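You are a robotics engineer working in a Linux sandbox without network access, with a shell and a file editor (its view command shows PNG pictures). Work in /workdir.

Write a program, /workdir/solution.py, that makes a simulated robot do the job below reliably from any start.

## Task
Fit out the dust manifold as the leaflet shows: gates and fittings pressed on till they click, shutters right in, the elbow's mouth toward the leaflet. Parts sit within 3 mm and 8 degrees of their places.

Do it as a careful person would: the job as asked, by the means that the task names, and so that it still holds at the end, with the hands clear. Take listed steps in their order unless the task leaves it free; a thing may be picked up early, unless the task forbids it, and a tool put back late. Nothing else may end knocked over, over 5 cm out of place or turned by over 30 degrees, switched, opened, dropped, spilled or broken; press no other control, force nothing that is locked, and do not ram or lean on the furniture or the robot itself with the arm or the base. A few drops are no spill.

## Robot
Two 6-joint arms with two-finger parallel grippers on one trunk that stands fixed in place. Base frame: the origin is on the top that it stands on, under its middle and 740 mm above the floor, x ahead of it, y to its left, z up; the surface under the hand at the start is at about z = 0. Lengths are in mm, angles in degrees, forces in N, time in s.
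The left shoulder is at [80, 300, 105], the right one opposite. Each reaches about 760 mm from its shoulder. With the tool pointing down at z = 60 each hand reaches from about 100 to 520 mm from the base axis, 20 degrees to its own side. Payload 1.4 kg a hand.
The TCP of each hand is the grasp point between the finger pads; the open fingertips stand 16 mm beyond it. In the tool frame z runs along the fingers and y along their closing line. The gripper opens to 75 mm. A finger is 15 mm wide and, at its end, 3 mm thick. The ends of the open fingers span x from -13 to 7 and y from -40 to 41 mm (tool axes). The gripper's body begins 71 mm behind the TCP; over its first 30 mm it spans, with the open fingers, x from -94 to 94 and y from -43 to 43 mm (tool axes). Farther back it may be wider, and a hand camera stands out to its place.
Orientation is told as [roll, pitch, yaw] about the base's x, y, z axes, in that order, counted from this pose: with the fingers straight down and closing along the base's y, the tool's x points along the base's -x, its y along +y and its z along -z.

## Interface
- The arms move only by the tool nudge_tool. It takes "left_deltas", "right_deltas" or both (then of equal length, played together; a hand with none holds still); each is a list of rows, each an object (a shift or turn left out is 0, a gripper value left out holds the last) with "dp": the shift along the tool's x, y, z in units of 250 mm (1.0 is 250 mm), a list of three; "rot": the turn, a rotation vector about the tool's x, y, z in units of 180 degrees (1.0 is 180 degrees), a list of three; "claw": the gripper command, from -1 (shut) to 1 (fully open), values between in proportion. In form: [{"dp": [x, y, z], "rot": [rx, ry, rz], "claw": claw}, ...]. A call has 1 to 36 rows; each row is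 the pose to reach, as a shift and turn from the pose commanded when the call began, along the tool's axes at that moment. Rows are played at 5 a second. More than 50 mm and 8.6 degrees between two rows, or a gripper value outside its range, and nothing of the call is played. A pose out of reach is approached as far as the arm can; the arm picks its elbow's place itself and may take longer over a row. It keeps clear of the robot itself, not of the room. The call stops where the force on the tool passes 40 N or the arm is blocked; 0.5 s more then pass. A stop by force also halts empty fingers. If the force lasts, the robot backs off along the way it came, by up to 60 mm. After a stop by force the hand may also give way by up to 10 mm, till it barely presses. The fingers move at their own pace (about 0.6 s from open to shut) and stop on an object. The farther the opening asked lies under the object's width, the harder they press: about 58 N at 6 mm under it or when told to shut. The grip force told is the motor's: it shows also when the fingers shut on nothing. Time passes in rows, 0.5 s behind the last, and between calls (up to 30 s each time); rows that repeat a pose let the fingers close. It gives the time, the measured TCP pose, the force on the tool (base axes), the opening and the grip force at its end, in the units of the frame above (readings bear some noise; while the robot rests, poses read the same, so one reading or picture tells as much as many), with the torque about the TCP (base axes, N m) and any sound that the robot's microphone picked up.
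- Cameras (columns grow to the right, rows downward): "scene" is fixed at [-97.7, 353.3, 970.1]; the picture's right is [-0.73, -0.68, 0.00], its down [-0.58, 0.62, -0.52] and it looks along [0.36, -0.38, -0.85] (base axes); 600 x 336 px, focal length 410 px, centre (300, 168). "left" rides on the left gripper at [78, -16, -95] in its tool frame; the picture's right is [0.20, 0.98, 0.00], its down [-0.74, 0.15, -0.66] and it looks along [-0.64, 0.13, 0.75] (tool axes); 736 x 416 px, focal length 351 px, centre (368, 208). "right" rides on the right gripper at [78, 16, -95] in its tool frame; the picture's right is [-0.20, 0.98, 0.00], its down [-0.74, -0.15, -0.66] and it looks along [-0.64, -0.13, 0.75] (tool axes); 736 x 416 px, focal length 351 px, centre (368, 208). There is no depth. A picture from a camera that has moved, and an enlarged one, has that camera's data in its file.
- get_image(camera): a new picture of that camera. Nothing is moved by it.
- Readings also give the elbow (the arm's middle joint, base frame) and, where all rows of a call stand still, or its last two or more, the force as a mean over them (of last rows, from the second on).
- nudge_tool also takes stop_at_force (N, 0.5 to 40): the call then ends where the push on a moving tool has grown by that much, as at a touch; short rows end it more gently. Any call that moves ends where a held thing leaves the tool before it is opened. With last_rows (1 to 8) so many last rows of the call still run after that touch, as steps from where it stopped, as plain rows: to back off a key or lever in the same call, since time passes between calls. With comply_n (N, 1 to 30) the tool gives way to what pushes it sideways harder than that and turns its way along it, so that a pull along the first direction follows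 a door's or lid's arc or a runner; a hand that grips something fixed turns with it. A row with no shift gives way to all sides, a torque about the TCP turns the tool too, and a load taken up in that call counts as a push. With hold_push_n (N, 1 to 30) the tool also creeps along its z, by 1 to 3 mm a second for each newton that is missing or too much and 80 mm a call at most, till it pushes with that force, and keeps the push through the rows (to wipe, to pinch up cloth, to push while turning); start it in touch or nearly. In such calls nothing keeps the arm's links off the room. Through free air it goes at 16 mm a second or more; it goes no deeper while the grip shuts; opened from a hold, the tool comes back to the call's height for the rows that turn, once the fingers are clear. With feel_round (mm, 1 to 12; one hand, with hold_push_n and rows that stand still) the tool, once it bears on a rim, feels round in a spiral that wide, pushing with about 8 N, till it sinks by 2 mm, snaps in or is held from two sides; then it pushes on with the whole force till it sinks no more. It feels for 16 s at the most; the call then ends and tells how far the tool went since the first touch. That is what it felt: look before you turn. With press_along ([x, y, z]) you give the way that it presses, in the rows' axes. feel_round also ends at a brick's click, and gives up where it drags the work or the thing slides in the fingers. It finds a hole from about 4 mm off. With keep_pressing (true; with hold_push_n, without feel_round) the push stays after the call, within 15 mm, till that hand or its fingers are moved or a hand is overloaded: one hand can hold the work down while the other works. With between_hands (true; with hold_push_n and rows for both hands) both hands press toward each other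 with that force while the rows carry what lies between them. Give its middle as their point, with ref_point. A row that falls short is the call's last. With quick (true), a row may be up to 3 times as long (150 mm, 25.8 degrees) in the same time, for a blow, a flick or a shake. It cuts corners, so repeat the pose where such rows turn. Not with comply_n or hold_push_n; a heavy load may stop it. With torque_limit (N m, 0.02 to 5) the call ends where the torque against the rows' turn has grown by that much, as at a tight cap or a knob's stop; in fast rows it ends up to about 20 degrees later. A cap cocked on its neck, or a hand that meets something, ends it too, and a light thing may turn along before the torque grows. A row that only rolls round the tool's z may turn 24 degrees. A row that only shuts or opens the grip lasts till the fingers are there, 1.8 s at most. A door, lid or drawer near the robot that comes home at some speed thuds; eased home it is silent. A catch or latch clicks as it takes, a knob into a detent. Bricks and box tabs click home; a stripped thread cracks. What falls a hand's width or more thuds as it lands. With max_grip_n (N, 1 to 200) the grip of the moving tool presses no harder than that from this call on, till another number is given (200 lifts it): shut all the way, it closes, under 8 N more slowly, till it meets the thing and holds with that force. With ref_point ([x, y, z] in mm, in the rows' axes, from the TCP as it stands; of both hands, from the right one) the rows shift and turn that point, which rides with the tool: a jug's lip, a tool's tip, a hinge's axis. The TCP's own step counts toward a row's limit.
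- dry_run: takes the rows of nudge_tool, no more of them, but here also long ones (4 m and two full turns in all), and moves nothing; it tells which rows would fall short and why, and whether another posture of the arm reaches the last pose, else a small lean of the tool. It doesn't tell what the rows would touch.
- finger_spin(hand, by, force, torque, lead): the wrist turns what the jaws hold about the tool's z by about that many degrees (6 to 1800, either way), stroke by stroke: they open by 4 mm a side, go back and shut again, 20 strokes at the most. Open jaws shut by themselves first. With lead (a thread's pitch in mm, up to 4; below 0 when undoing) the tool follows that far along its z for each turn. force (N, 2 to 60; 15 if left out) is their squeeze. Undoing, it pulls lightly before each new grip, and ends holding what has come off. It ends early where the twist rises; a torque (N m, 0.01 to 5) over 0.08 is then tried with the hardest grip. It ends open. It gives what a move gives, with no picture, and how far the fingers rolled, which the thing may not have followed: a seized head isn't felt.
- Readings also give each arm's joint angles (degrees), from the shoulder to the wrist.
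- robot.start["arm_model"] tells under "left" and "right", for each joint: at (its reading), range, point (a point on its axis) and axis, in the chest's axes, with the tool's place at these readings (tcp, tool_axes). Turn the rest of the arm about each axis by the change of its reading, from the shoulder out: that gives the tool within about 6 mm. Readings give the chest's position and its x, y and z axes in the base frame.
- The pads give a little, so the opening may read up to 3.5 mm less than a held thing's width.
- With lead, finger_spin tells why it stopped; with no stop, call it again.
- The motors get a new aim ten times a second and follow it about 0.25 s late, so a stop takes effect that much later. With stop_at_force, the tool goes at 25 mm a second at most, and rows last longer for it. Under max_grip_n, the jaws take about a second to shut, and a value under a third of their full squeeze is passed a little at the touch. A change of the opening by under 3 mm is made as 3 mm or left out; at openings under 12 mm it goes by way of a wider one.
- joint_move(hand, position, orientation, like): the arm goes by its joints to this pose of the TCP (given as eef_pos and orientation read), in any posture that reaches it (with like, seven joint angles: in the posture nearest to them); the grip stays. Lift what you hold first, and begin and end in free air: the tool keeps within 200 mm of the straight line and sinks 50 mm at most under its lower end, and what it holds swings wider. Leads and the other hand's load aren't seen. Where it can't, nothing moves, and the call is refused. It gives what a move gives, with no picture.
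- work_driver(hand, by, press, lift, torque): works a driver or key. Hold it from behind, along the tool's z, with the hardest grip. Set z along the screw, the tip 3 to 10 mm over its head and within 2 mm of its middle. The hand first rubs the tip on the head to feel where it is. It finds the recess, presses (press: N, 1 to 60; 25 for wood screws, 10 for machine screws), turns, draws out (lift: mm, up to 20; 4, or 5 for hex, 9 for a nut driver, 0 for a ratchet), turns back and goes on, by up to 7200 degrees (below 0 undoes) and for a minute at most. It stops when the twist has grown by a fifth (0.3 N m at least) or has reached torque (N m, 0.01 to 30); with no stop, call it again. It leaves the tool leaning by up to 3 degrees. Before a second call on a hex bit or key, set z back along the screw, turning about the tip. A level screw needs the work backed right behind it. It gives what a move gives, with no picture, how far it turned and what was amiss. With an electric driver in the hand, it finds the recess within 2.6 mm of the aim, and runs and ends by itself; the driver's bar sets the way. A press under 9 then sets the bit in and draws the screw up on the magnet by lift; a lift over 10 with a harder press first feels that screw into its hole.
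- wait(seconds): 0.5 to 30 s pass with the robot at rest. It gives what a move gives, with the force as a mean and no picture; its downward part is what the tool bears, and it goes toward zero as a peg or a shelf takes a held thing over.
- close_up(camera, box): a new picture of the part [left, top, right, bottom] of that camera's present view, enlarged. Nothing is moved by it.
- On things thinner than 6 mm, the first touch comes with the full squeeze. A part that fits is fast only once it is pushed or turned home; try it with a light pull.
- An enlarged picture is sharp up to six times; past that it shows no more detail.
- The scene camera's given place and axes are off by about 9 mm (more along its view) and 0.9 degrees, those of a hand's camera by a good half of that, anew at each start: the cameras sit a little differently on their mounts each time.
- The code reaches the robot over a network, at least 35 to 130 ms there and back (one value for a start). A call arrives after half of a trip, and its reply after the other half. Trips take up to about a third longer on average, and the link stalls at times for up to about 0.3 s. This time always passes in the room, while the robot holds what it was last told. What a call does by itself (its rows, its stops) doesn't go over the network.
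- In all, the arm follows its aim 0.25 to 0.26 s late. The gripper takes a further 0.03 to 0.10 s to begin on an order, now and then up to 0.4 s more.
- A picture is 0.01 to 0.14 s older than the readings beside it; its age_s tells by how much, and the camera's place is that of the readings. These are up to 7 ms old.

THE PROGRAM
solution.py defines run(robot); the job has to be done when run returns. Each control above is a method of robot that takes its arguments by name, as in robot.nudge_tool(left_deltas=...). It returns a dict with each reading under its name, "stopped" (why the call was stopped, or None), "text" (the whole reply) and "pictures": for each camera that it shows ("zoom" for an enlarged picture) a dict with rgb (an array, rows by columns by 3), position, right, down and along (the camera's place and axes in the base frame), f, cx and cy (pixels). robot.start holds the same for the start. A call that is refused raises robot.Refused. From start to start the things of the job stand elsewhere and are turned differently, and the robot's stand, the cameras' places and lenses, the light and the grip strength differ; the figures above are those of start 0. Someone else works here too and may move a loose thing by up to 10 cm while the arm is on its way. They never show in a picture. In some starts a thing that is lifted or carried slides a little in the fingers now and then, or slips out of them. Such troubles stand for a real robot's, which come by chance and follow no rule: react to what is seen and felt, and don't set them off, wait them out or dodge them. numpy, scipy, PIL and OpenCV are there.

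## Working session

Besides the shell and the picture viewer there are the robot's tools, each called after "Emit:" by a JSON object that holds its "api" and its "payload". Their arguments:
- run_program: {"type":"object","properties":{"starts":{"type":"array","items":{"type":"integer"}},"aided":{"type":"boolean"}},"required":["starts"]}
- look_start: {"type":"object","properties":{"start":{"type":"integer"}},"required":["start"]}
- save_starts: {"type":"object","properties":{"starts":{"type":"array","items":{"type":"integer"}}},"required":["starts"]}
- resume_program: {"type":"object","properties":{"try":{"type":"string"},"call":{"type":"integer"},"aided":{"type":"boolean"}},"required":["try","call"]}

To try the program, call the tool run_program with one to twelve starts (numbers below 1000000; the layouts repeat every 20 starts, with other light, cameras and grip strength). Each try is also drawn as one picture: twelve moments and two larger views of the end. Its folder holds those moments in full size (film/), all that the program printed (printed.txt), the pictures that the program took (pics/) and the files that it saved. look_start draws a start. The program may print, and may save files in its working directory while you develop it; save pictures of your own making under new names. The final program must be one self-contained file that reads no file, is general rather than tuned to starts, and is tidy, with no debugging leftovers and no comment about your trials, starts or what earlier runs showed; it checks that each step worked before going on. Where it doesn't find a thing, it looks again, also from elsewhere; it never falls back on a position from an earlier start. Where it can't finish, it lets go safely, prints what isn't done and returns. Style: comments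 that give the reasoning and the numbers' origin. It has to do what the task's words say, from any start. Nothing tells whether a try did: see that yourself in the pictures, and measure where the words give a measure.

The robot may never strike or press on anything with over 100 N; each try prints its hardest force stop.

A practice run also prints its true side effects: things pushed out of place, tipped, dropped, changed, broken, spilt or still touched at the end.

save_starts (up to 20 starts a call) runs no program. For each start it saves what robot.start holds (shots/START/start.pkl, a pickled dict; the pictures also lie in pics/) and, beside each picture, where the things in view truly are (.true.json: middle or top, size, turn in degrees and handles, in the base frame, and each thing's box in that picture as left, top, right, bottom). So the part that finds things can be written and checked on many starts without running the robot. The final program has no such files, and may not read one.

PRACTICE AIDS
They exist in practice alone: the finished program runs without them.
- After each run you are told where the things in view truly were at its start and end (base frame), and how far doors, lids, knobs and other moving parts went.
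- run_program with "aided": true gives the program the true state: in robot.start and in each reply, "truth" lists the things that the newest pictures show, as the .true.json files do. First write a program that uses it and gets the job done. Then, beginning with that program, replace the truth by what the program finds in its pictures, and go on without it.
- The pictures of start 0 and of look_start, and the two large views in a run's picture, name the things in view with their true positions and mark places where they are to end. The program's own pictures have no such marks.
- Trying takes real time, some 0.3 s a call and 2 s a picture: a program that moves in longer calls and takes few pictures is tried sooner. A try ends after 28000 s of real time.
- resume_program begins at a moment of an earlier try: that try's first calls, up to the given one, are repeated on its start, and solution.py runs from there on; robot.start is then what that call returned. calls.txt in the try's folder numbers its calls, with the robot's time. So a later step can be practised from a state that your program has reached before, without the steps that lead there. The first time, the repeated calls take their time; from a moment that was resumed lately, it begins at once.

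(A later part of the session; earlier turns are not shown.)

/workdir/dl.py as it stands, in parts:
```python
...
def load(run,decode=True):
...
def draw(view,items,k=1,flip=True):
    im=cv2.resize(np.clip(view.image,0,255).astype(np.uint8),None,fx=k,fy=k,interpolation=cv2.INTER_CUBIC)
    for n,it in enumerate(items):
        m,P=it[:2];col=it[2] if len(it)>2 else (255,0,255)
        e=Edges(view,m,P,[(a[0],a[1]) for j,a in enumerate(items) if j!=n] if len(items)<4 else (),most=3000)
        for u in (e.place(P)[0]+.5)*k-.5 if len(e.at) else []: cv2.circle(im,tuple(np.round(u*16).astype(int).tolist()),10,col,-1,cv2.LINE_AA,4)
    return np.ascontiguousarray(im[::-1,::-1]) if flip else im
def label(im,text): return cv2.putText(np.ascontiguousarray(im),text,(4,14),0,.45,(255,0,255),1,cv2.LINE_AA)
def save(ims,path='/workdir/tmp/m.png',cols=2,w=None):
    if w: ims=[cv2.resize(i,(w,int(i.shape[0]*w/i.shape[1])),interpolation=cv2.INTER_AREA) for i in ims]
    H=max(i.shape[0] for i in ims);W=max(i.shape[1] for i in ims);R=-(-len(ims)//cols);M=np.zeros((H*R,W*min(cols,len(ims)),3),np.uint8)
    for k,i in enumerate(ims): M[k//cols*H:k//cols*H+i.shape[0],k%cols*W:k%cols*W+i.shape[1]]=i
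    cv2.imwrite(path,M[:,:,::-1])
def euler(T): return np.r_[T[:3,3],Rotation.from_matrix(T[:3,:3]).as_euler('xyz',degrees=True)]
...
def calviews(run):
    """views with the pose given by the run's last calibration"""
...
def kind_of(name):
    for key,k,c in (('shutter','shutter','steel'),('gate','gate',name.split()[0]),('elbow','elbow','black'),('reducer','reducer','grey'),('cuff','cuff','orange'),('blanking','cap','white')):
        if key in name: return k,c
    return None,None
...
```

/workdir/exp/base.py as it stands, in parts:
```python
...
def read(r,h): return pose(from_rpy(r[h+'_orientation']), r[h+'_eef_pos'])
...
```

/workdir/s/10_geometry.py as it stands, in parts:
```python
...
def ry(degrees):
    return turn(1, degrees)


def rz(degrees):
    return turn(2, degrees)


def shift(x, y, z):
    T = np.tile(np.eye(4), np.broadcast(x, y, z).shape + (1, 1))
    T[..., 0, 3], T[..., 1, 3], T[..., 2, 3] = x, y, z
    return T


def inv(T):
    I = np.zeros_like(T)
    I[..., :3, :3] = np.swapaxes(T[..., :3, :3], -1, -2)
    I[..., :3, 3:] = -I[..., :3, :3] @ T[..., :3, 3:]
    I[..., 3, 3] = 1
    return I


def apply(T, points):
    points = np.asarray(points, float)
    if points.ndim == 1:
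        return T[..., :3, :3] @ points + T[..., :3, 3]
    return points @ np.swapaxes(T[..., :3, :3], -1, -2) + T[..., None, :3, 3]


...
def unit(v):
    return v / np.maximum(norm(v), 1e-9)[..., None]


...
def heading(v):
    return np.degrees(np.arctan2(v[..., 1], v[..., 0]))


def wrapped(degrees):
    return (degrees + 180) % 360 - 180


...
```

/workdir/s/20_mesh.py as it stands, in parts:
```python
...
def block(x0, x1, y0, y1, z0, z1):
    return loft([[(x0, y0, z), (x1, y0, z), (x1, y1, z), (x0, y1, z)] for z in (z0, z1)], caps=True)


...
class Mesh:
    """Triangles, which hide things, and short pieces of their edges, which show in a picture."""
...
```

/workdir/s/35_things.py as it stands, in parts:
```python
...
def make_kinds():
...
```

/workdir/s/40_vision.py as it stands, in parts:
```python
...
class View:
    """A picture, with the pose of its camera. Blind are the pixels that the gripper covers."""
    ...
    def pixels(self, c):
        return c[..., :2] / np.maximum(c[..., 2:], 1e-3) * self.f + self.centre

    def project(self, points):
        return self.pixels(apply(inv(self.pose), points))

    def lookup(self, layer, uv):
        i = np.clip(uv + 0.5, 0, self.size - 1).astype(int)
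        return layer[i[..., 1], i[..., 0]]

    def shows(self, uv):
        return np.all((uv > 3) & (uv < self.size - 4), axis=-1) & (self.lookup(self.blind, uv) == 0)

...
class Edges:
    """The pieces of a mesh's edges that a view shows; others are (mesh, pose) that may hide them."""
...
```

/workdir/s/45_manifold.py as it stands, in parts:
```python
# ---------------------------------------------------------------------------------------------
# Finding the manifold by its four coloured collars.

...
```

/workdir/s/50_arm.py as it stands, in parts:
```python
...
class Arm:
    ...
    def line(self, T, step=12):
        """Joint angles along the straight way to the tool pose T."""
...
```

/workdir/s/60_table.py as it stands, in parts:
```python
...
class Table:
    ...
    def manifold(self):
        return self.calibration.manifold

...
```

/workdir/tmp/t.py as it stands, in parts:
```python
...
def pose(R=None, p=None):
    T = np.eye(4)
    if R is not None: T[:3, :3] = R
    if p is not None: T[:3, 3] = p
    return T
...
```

View /workdir/start0/pics/000_scene.png

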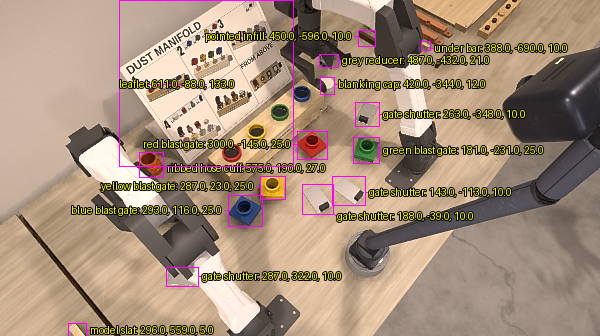

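```bash
cd /workdir && ls shots | tr '\n' ' ' && ls shots/3 shots/3/pics && python3 -c "
import json
d=json.load(open('shots/3/pics/000_scene.true.json'))
print(json.dumps(d)[:900])
"; ls runs; cat tmp/t11.py | head -40; cat tmp/t12.py | head -40
```

```text
0 1 10 11 12 13 14 15 16 17 18 19 2 3 4 5 6 7 8 9 shots/3:
pics
start.pkl

shots/3/pics:
000_left.json
000_left.png
000_left.true.json
000_right.json
000_right.png
000_right.true.json
000_scene.json
000_scene.png
000_scene.true.json
{"time_s": 0.0, "things": [{"name": "gate shutter", "centre": [262.0, 51.0, 10.0], "size": [46.0, 76.0, 20.0], "yaw": 79.0, "tilt": 0, "foot_top_z": [0.0, 20.0], "box": [260, 188, 292, 217]}, {"name": "gate shutter", "centre": [192.0, -36.0, 10.0], "size": [46.0, 76.0, 20.0], "yaw": -81.0, "tilt": 0, "foot_top_z": [0.0, 20.0], "box": [301, 185, 335, 208]}, {"name": "gate shutter", "centre": [238.0, 305.0, 10.0], "size": [46.0, 76.0, 20.0], "yaw": -42.0, "tilt": 0, "foot_top_z": [0.0, 20.0], "box": [189, 270, 226, 295]}, {"name": "gate shutter", "centre": [266.0, -397.0, 10.0], "size": [46.0, 76.0, 20.0], "yaw": 62.0, "tilt": 0, "foot_top_z": [0.0, 20.0], "box": [355, 104, 379, 125]}, {"name": "red blast gate", "centre": [279.0, -148.0, 25.0], "size": [56.0, 60.0, 49.0], "yaw": 48.0, "tilt": 0, "foot_top_z": [0.0, 49.0], "box": [305, 141, 329, 163]}, {"name": "black elbow", "centre": [465
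002_start1
003_start10
004_start10
005_start10
006_start10
007_start10
008_start0
009_start16
010_start16
011_start16
011_start5
012_start20
012_start21
012_start22
012_start23
012_start24
012_start25
012_start26
012_start28
012_start32
012_start36
exec(open('/workdir/dl.py').read())
K=make_kinds();G=sum((pickle.load(open(f'/workdir/tmp/gt{i}.pkl','rb')) for i in (0,1)),[]);ims=[]
def crop(v,c,r=70,k=3,items=()):
    im=draw(v,items,k,False);u=v.project(np.array(c));s=v.f/apply(inv(v.pose),c)[2]*r
    M=np.array([[128/s/k,0,128-u[0]*128/s],[0,128/s/k,128-u[1]*128/s]]);return cv2.warpAffine(im,M,(256,256),flags=cv2.INTER_AREA)
name=sys.argv[1];res=[]
for run in sorted({g['run'] for g in G}):
    V={v.n:v for v in calviews('012_start'+run)}
    for g in G:
        if g['run']==run and g['k']==name:
            v=V[g['n']];pts=grid(120,560,-380,380,12)+(0,v.manifold[1,3],0);uv=v.project(pts);ok=v.shows(uv)&(apply(inv(v.pose),pts)[:,2]>50)&~screened(placed(v.manifold,MANIFOLD+LEAFLET),v.pose[:3,3],pts)
            T=Tints(v,uv[ok]);ev=(T.mask(g['c'])*2.-1).astype(np.float32)*(v.blind==0);t=time.time()
            f=identify(v,T,ev,v.project(np.array(g['t']['centre'])),K[name],g['c']);dt=time.time()-t
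            if f is None: ims.append(crop(v,g['t']['centre']));continue
            f2=best_fit(v,K[name].mesh,f.pose,(5,5,4,8,8,10),(2,1.3,.9,.6,.45),hops=8)
            P=f2.pose;print(run,g['n'],round(f.merit,2),round(f2.outline,2),round(f2.score,2),'axis z',np.degrees(np.arcsin(P[2,:3])),'mid',apply(P,K[name].mesh.middle)-g['t']['centre'],wrapped(heading(P[:3,2])-g['t']['yaw']).round(),round(dt,2))
            ims.append(label(crop(v,g['t']['centre'],items=[(K[name].mesh,f2.pose)]),f"{run} {g['n']} {f.merit:.2f} {f2.outline:.2f}"))
save(ims,cols=6)
exec(open('/workdir/dl.py').read())
K=make_kinds();out=[]
for run in sys.argv[2:]:
    V=calviews('012_start'+run)
    for v in V:
        pts=grid(120,560,-380,380,12)+(0,v.manifold[1,3],0);uv=v.project(pts);ok=v.shows(uv)&(apply(inv(v.pose),pts)[:,2]>50)&~screened(placed(v.manifold,MANIFOLD+LEAFLET),v.pose[:3,3],pts)
        if ok.sum()<20: continue
        T=Tints(v,uv[ok])
        for t in v.things:
            k,c=kind_of(t['name'])
            if not k: continue
            ring=np.array(t['centre'])+circle(45,0,12)
            if not (v.shows(v.project(ring)).all() and apply(inv(v.pose),t['centre'])[2]>50 and norm(v.pose[:3,3]-t['centre'])<520): continue
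            if screened(placed(v.manifold,MANIFOLD+LEAFLET),v.pose[:3,3],ring).mean()>.3: continue
            ev=(T.mask(c)*2.-1).astype(np.float32)*(v.blind==0)
            f=identify(v,T,ev,v.project(np.array(t['centre'])),K[k],c)
            o=dict(run=run,n=v.n,k=k,c=c,arm=v.arm,t=t,bare=v.info['bare'],side=v.side,merit=0,pose=None)
            if f: 
                mid=apply(f.pose,K[k].mesh.middle)
                o.update(pose=f.pose,d=mid-t['centre'],cam=apply(inv(v.pose),mid),merit=f.merit,score=f.score,outline=f.outline)
            out.append(o)
pickle.dump(out,open(f'tmp/gt{sys.argv[1]}.pkl','wb'))
```

```bash
cd /workdir && cat > tmp/t20.py <<'EOF'
exec(open('/workdir/dl.py').read())
ims=[]
for s in range(20):
    st=pickle.load(open(f'shots/{s}/start.pkl','rb'));p=st['pictures']['scene']
    T=np.eye(4);T[:3,:3]=np.c_[p['right'],p['down'],p['along']];T[:3,3]=p['position']
    v=View(p,T);t=[t for t in json.load(open(f'shots/{s}/pics/000_scene.true.json'))['things'] if t['name']=='leaflet']
    t=min(t,key=lambda t:abs(t['centre'][1]+80))
    L=shift(t['centre'][0],t['centre'][1],0)@rz(t['yaw']+90)@shift(-96,0,0)@ry(30)
    yy,zz=np.meshgrid(np.linspace(230,-230,400),np.linspace(325,-15,296))
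    uv=v.project(apply(L,np.c_[np.zeros(yy.size),yy.ravel(),zz.ravel()])).reshape(yy.shape+(2,)).astype(np.float32)
    ims.append(label(cv2.remap(p['rgb'],uv,None,cv2.INTER_CUBIC),str(s)))
save(ims,cols=5)
EOF
python3 tmp/t20.py
```

```text
Traceback (most recent call last):
  File "/workdir/tmp/t20.py", line 7, in <module>
    t=min(t,key=lambda t:abs(t['centre'][1]+80))
ValueError: min() iterable argument is empty
```

View /workdir/tmp/m.png

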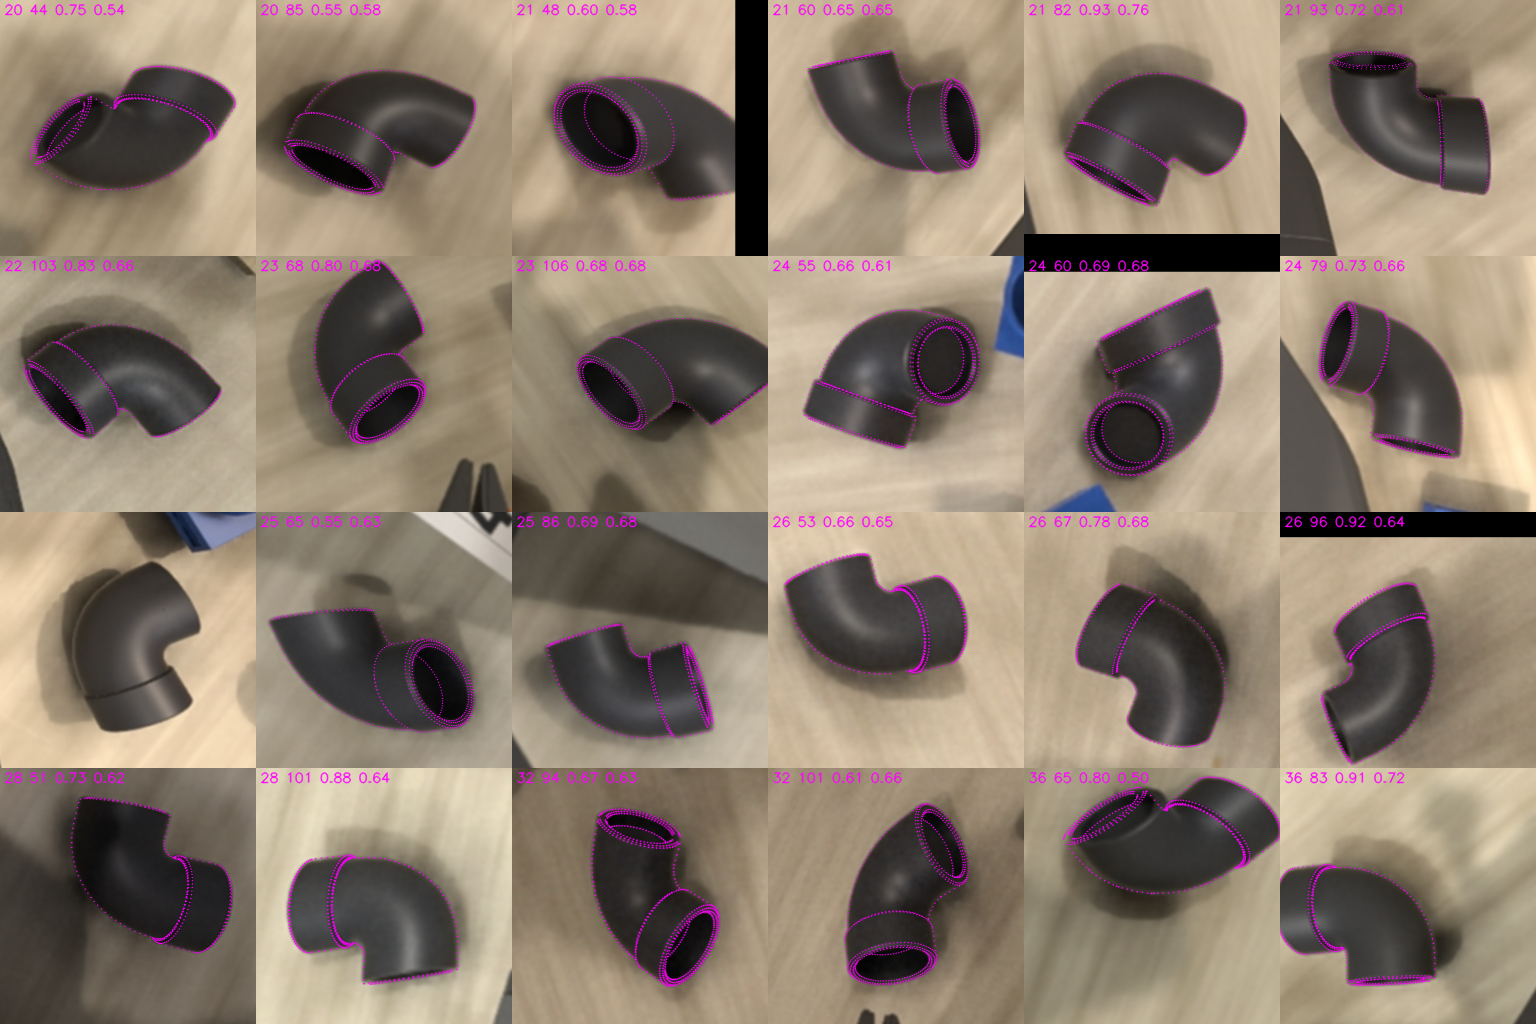

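```bash
cd /workdir && cat > tmp/t20.py <<'EOF'
exec(open('/workdir/dl.py').read())
ims=[]
for s in range(20):
    st=pickle.load(open(f'shots/{s}/start.pkl','rb'));p=st['pictures']['scene']
    T=np.eye(4);T[:3,:3]=np.c_[p['right'],p['down'],p['along']];T[:3,3]=p['position']
    v=View(p,T);t=[t for c in ('scene','left','right') for t in json.load(open(f'shots/{s}/pics/000_{c}.true.json'))['things'] if t['name']=='leaflet']
    t=min(t+[dict(centre=[611,-2000],yaw=-90)],key=lambda t:abs(t['centre'][1]+80))
    if t['centre'][1]<-1000: t['centre'][1]=-80;print(s,'none')
    L=shift(t['centre'][0],t['centre'][1],0)@rz(t['yaw']+90)@shift(-96,0,0)@ry(30)
    yy,zz=np.meshgrid(np.linspace(230,-230,400),np.linspace(325,-15,296))
    uv=v.project(apply(L,np.c_[np.zeros(yy.size),yy.ravel(),zz.ravel()])).reshape(yy.shape+(2,)).astype(np.float32)
    ims.append(label(cv2.remap(p['rgb'],uv,None,cv2.INTER_CUBIC),str(s)))
save(ims,cols=5)
EOF
python3 tmp/t20.py
```

```text
2 none
3 none
4 none
6 none
10 none
11 none
15 none
18 none
19 none
```

View /workdir/tmp/m.png

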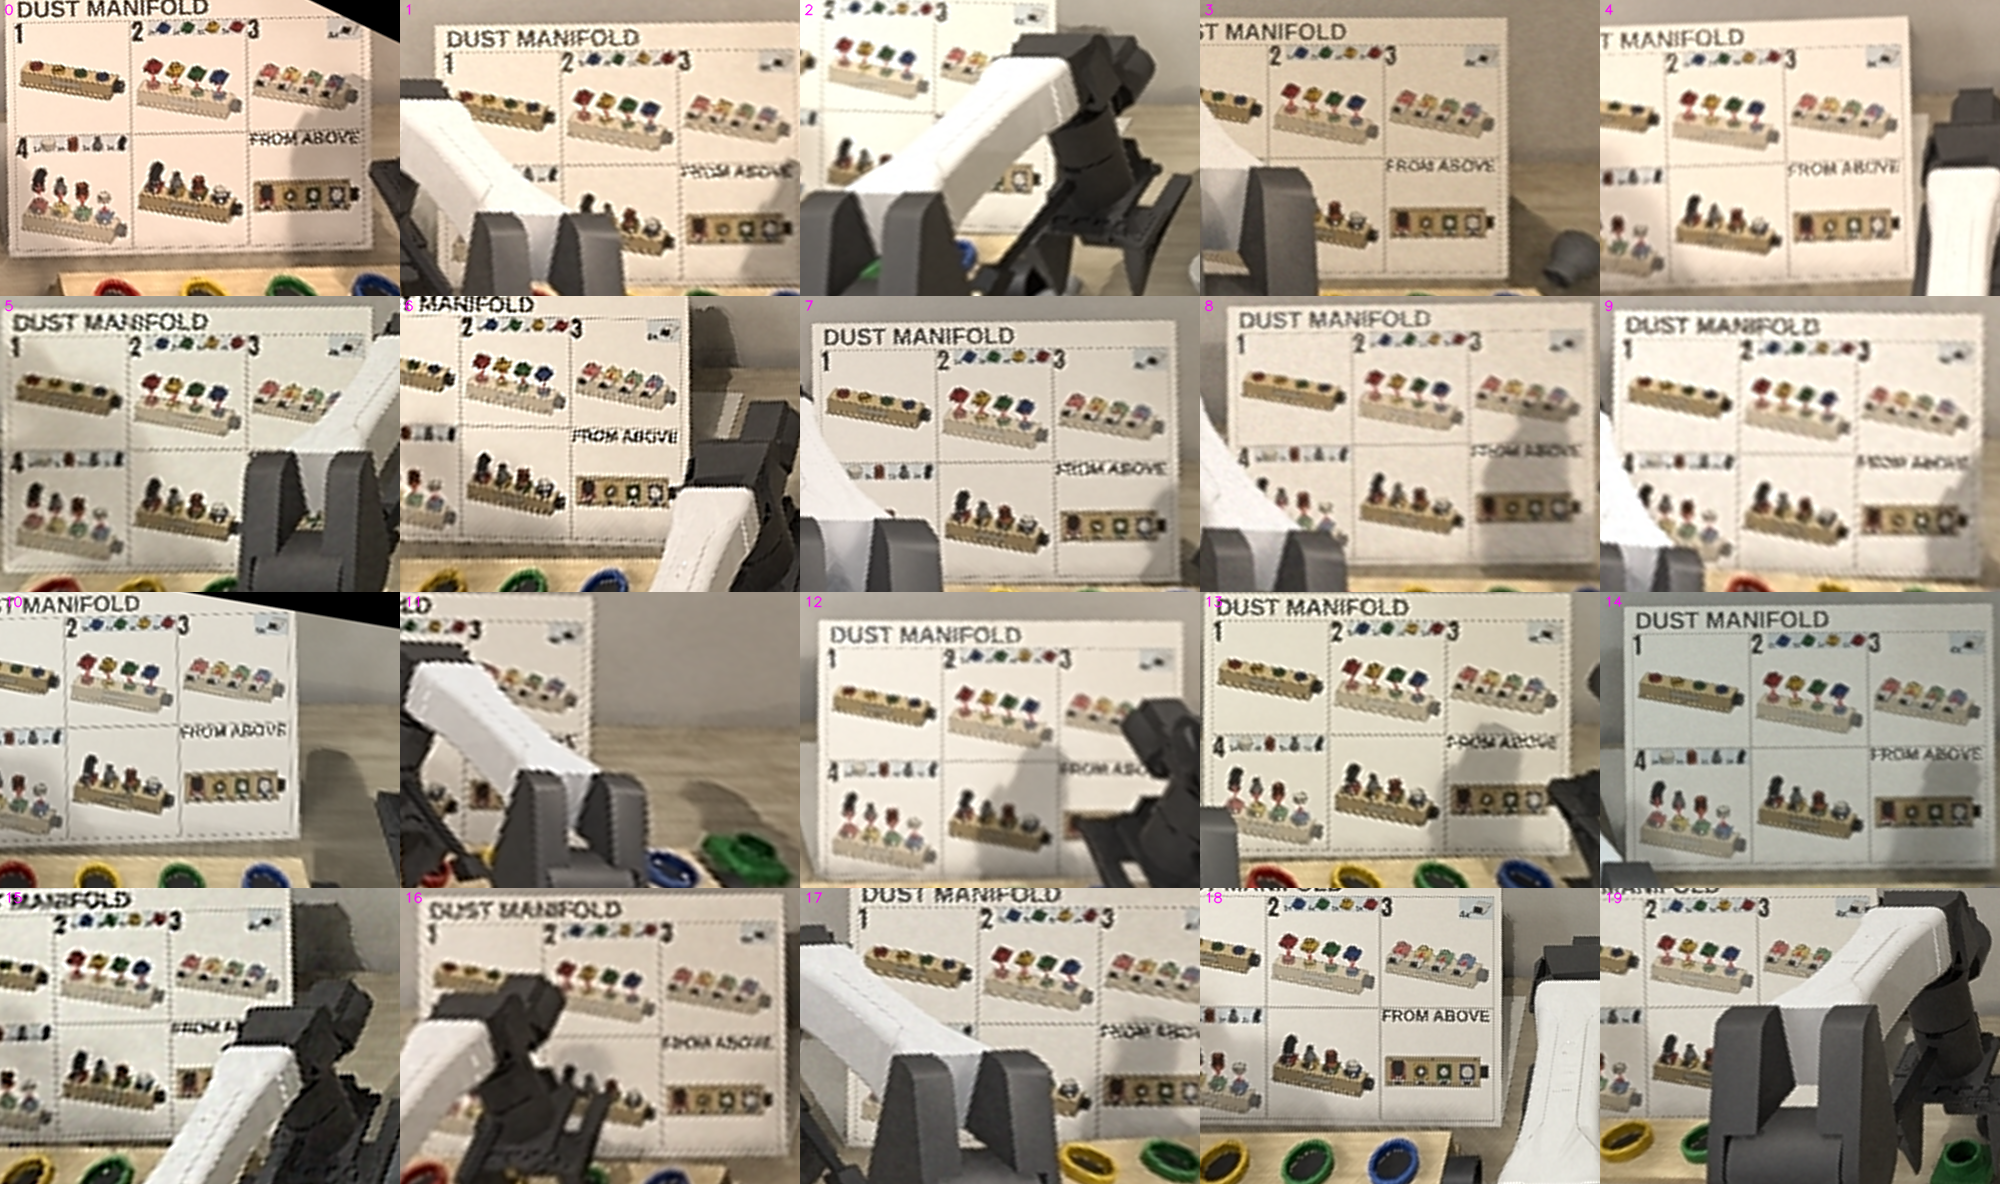

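```bash
cd /workdir && cat > tmp/t21.py <<'EOF'
exec(open('/workdir/dl.py').read())
K=make_kinds();G=sum((pickle.load(open(f'/workdir/tmp/gt{i}.pkl','rb')) for i in (0,1)),[]);ims=[]
for run in sorted({g['run'] for g in G}):
    V={v.n:v for v in calviews('012_start'+run)}
    for g in [g for g in G if g['run']==run and g['k']=='gate' and g['pose'] is not None][::3]:
        v=V[g['n']];P=g['pose'];ty=g['t']['yaw']+90
        P=P@rz(90*round(wrapped(ty-heading(P[:3,0]))/90))
        c=apply(P,(0,0,24));u=v.project(c);s=v.f/apply(inv(v.pose),c)[2]*55
        # turn so that up is up
        up=unit(v.project(c+(0,0,5))-u);R=np.array([[-up[1],up[0]],[-up[0],-up[1]]])*80/s
        im=cv2.warpAffine(v.rgb,np.c_[R,80-R@u],(160,160),flags=cv2.INTER_CUBIC)
        e=unit(apply(inv(P),v.pose[:3,3])-(0,0,24))
        ims.append(label(im,f"{-e[0]:.2f} {g['merit']:.2f}"))
print(len(ims));save(ims[:60],cols=10)
EOF
python3 tmp/t21.py
```

```text
56
```

View /workdir/tmp/m.png

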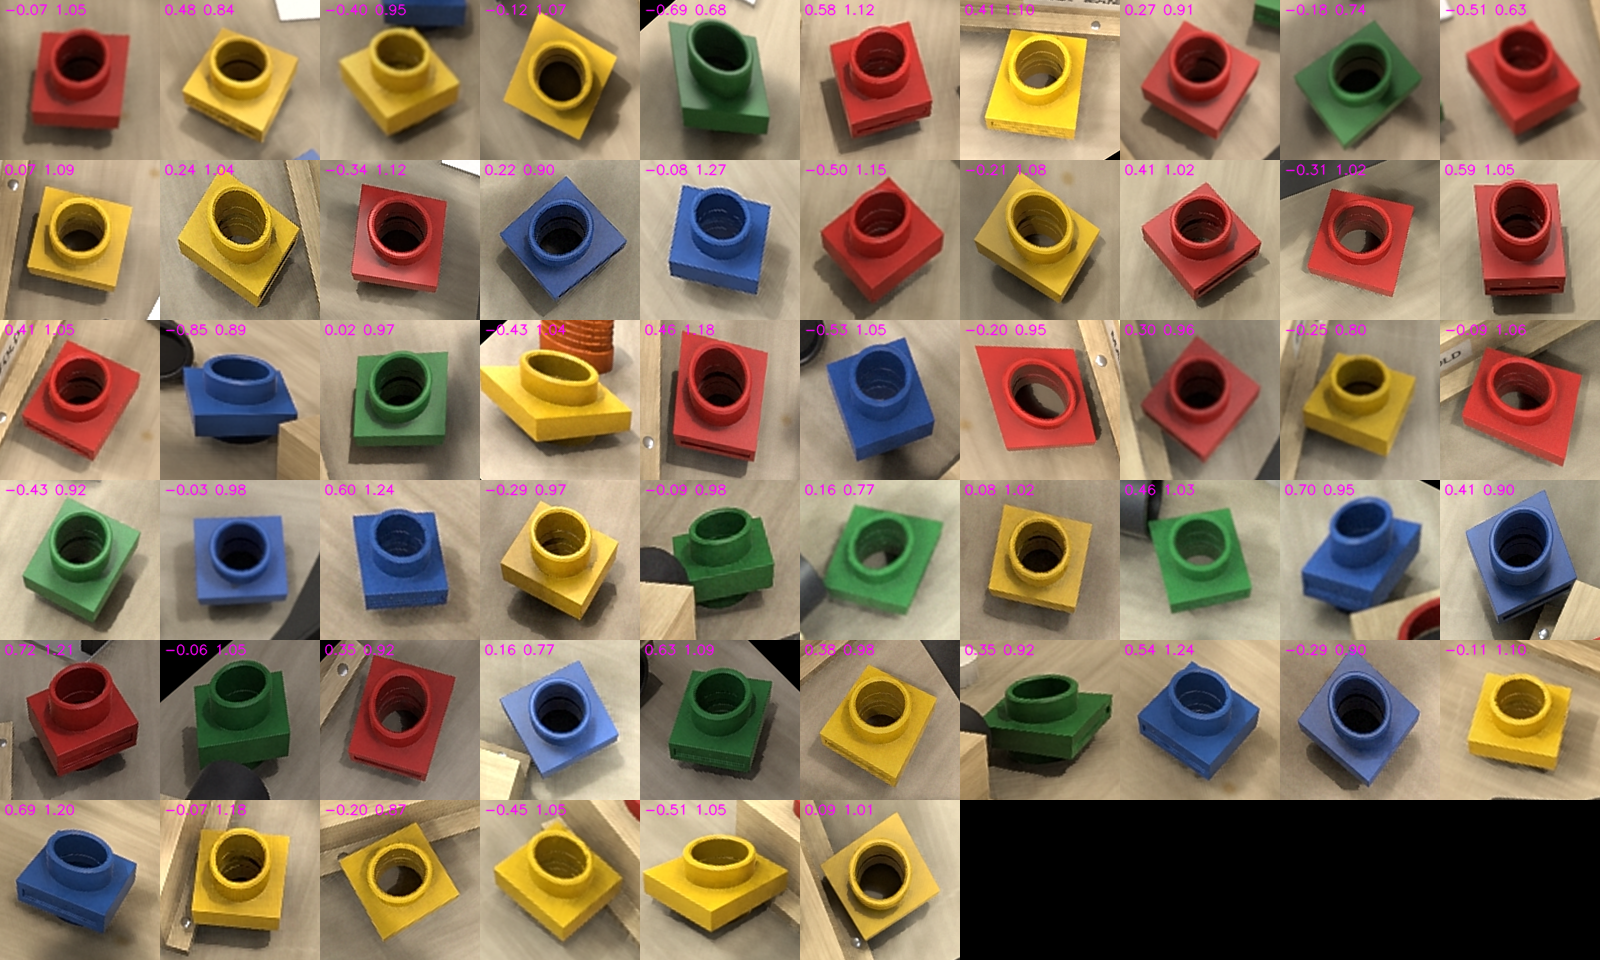

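```bash
cd /workdir && cat > tmp/t22.py <<'EOF'
exec(open('/workdir/dl.py').read())
import collections
for run in ['20','21','22','23','24','25','26','28','32','36']:
    L=load('012_start'+run,False);things={}
    for e in L:
        for t in e[3].get('truth',[]): things[(t['name'],tuple(t['centre']))]=t
    M=[e[2] for e in L if e[1]=='note:calib'][-1]['manifold']
    print(run,M[:2,3].round(),[(t['name'],[int(x) for x in t['centre']],[int(x) for x in t['size']],int(t['yaw'])) for t in things.values() if not kind_of(t['name'])[0] and t['foot_top_z'][1]>22])
EOF
python3 tmp/t22.py
```

```text
20 [ 421. -106.] [('leaflet', [611, -88, 133], [420, 193, 265], -90)]
21 [474. -54.] [('leaflet', [656, -70, 133], [420, 193, 265], -89)]
22 [475.  47.] [('leaflet', [659, 74, 133], [420, 193, 265], -92)]
23 [434.  -3.] [('leaflet', [619, 0, 133], [420, 193, 265], -90)]
24 [422.  -3.] [('leaflet', [599, 3, 133], [420, 193, 265], -89)]
25 [381.  14.] [('leaflet', [552, 55, 133], [420, 193, 265], -90)]
26 [475.  63.] [('leaflet', [650, 69, 133], [420, 193, 265], -91)]
28 [426. -92.] [('leaflet', [612, -118, 133], [420, 193, 265], -88)]
32 [ 474. -152.] [('leaflet', [641, -218, 133], [420, 193, 265], -91)]
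36 [ 491. -227.] [('leaflet', [656, -259, 133], [420, 193, 265], -87)]
```

```bash
cd /workdir && python3 - <<'EOF'
import re
p='s/45_manifold.py';s=open(p).read()
s=s.replace("# Finding the manifold by its four coloured collars.","# Finding the manifold by its four coloured collars, and the leaflet behind it.")
s=s.rstrip('\n')+'''


def find_leaflet(fits):
    """The leaflet's pose in the manifold's frame, from the manifold's fits. It is 420 x 306 mm and leans back."""
    spots = [(0, y, z, 0, np.sign(y), 0) for y in (-210, 210) for z in range(15, 300, 25)]
    spots = np.array(spots + [(0, y, z, 0, 0, np.sign(z - 1)) for z in (0, 306) for y in range(-190, 200, 38)], float)
    x, y, yaw = (a.ravel() for a in np.meshgrid(range(50, 115, 3), range(-90, 90, 3), range(-5, 6)))
    poses, total = shift(x, y, 0) @ rz(yaw) @ ry(30), 0
    for fit in fits:
        # Paper is brighter than wood and wall, above all in blue.
        view, blue = fit.view, np.log(fit.view.image[..., 2] + 6)
        uv = [view.project(apply(fit.pose @ poses, spots[:, :3] + mm * spots[:, 3:])) for mm in (-3, 3, 7)]
        step = view.lookup(blue, uv[0]) - np.maximum(view.lookup(blue, uv[1]), view.lookup(blue, uv[2]))
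        total = total + (np.clip(step, -0.15, 0.15) * view.shows(uv[1])).sum(1)
    return poses[np.argmax(total)]


'''
open(p,'w').write(s)
EOF
cat > tmp/t23.py <<'EOF'
exec(open('/workdir/dl.py').read())
ims=[]
class F: pass
for run in ['20','21','22','23','24','25','26','28','32','36']:
    V=calviews('012_start'+run);fits=[]
    for v in V:
        if v.phase=='cal':
            f=F();f.view=v;f.pose=v.manifold;fits.append(f)
    t=time.time();P=find_leaflet(fits);print(run,euler(P),time.time()-t,[euler(find_leaflet(fits[i::2]))[[0,1,5]] for i in (0,1)])
    m=Mesh(block(0,1,-210,210,0,306))
    v=max((f.view for f in fits),key=lambda v:len(Edges(v,m,v.manifold@P).at))
    ims.append(draw(v,[(m,v.manifold@P)]))
save(ims,cols=3,w=600)
EOF
python3 tmp/t23.py
```

```text
20 [95. 12.  0.  0. 30.  0.] 1.084446907043457 [array([95., 15., -1.]), array([95., 12.,  0.])]
21 [ 92. -21.   0.   0.  30.   1.] 0.9335823059082031 [array([ 92., -21.,   1.]), array([ 92., -24.,   1.])]
22 [95. 24.  0. -0. 30. -1.] 1.0507256984710693 [array([95., 24., -1.]), array([95., 24., -1.])]
23 [104.   0.   0.   0.  30.   0.] 0.9712462425231934 [array([104.,   0.,   0.]), array([104.,   0.,   0.])]
24 [83.  3.  0.  0. 30.  1.] 1.0055487155914307 [array([86.,  3.,  1.]), array([83.,  3.,  1.])]
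25 [86. 54.  0.  0. 30.  1.] 1.0197296142578125 [array([86., 54.,  1.]), array([86., 54.,  1.])]
26 [86. 21.  0. -0. 30. -1.] 1.0704379081726074 [array([83., 21., -1.]), array([89., 21.,  0.])]
28 [ 98. -18.   0.   0.  30.   1.] 0.9992520809173584 [array([ 98., -21.,   1.]), array([ 98., -18.,   1.])]
32 [ 77. -69.   0.  -0.  30.  -1.] 1.0446839332580566 [array([ 77., -69.,  -1.]), array([ 74., -66.,  -1.])]
36 [ 92. -12.   0.  -0.  30.   2.] 1.2174129486083984 [array([ 92., -15.,   2.]), array([ 92., -12.,   2.])]
```

View /workdir/tmp/m.png

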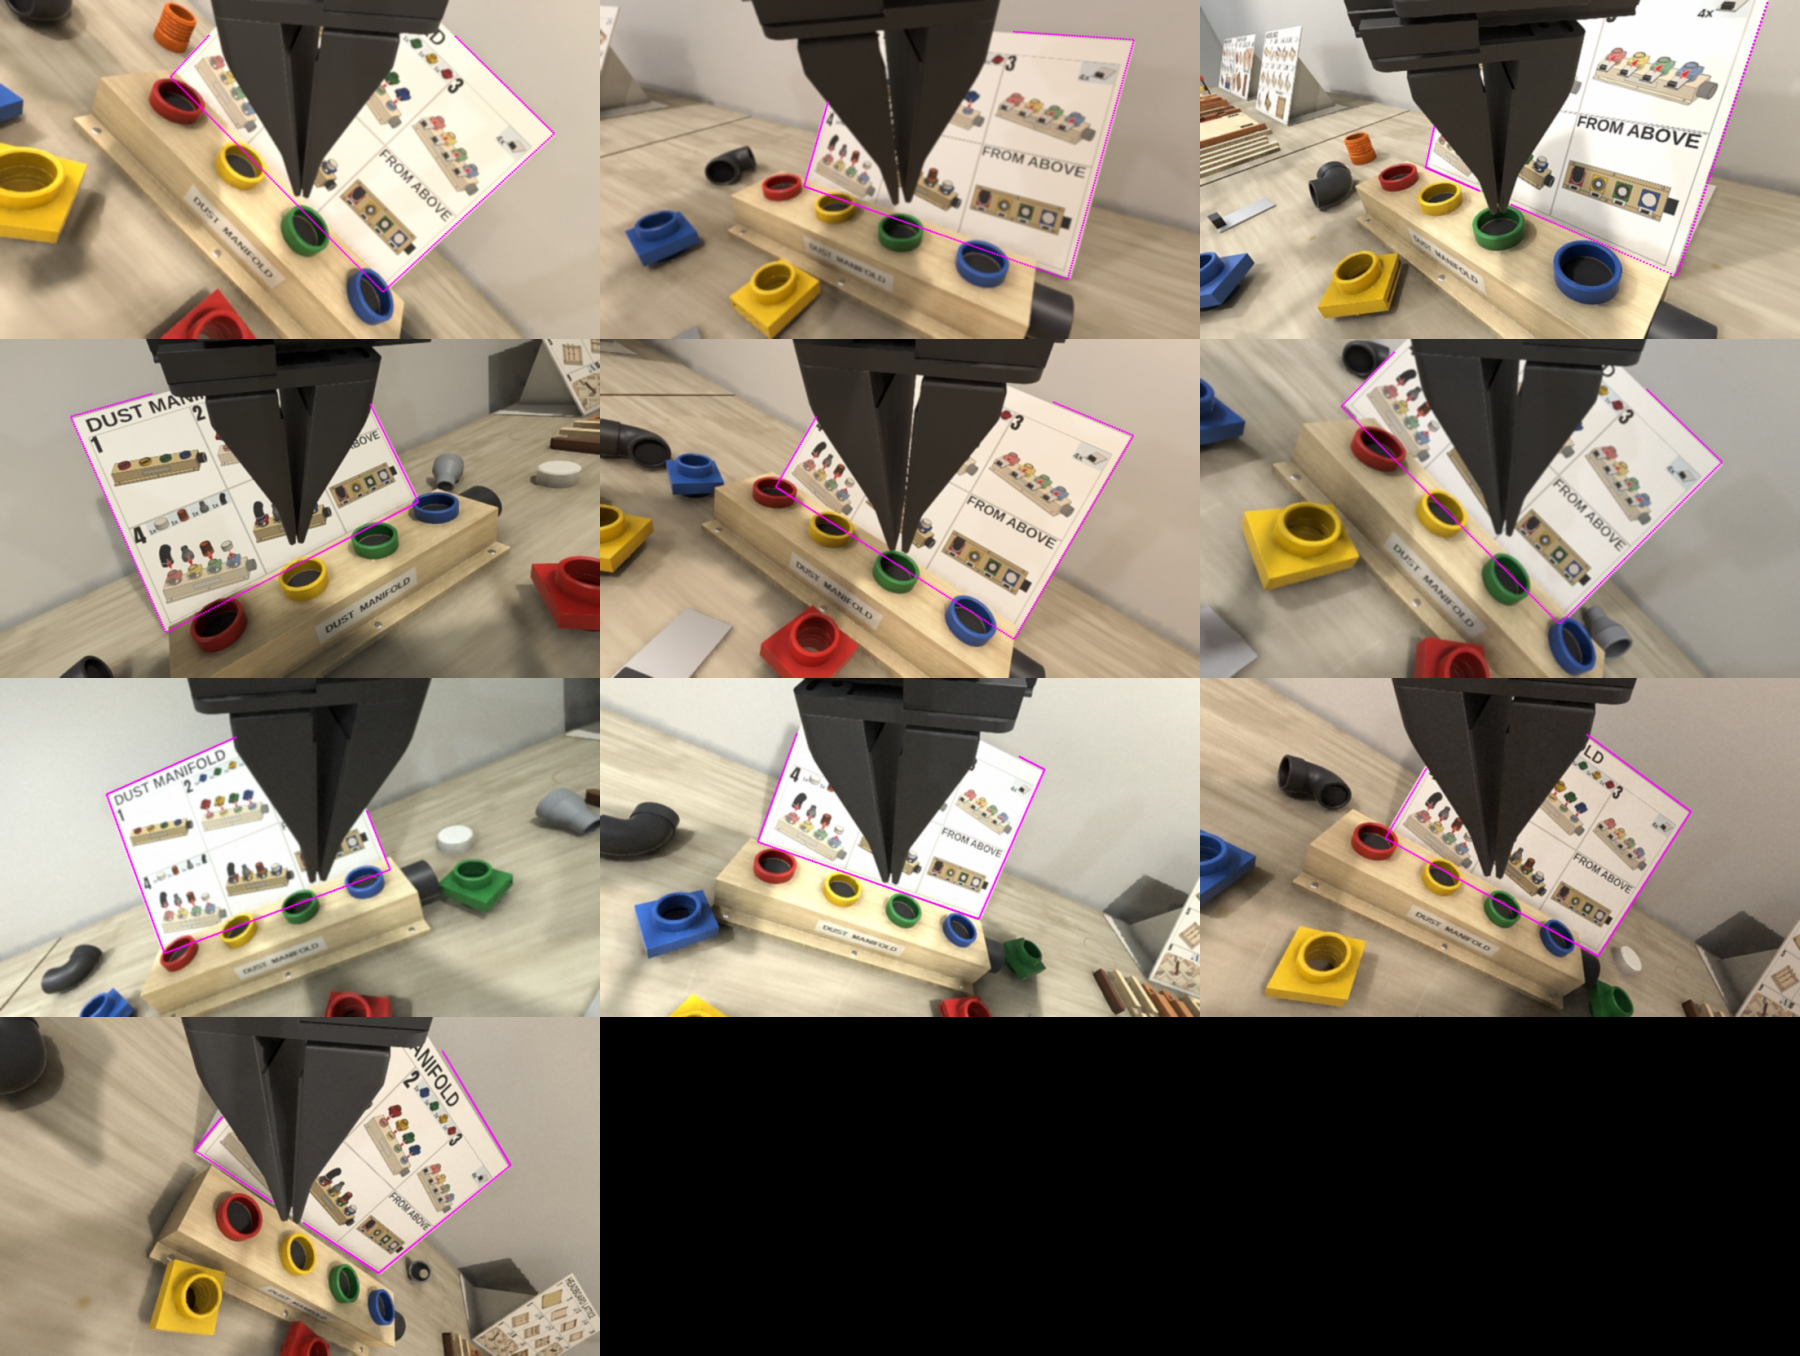

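```bash
cd /workdir && cat > tmp/t24.py <<'EOF'
exec(open('/workdir/dl.py').read())
ims=[]
for run in ['20','23','25','26','32','36']:
    V=calviews('012_start'+run);M=V[0].manifold
    yy,xx=np.meshgrid(np.arange(1100,-1100,-2.5),np.arange(400,-500,-2.5))
    pts=apply(M,np.c_[xx.ravel(),yy.ravel(),np.zeros(xx.size)]);best=np.full(len(pts),-1.);im=np.zeros((len(pts),3),np.uint8)
    for v in V:
        c=apply(inv(v.pose),pts);uv=v.pixels(c);w=np.where(v.shows(uv)&(c[:,2]>50),unit(v.pose[:3,3]-pts)[:,2],-2)
        k=w>best;im[k]=v.lookup(v.rgb,uv[k]);best=np.maximum(best,w)
    im=im.reshape(xx.shape+(3,)).copy()
    for y in range(-1000,1001,100): cv2.line(im,(int((1100-y)/2.5),0),(int((1100-y)/2.5),360 if y in(-500,600) else 8),(0,255,255),1)
    for x in range(-400,401,100): cv2.line(im,(0,int((400-x)/2.5)),(880 if x==0 else 8,int((400-x)/2.5)),(0,255,255),1)
    ims.append(label(im,run))
save(ims,cols=2)
EOF
python3 tmp/t24.py
```

```text
(no output)
```

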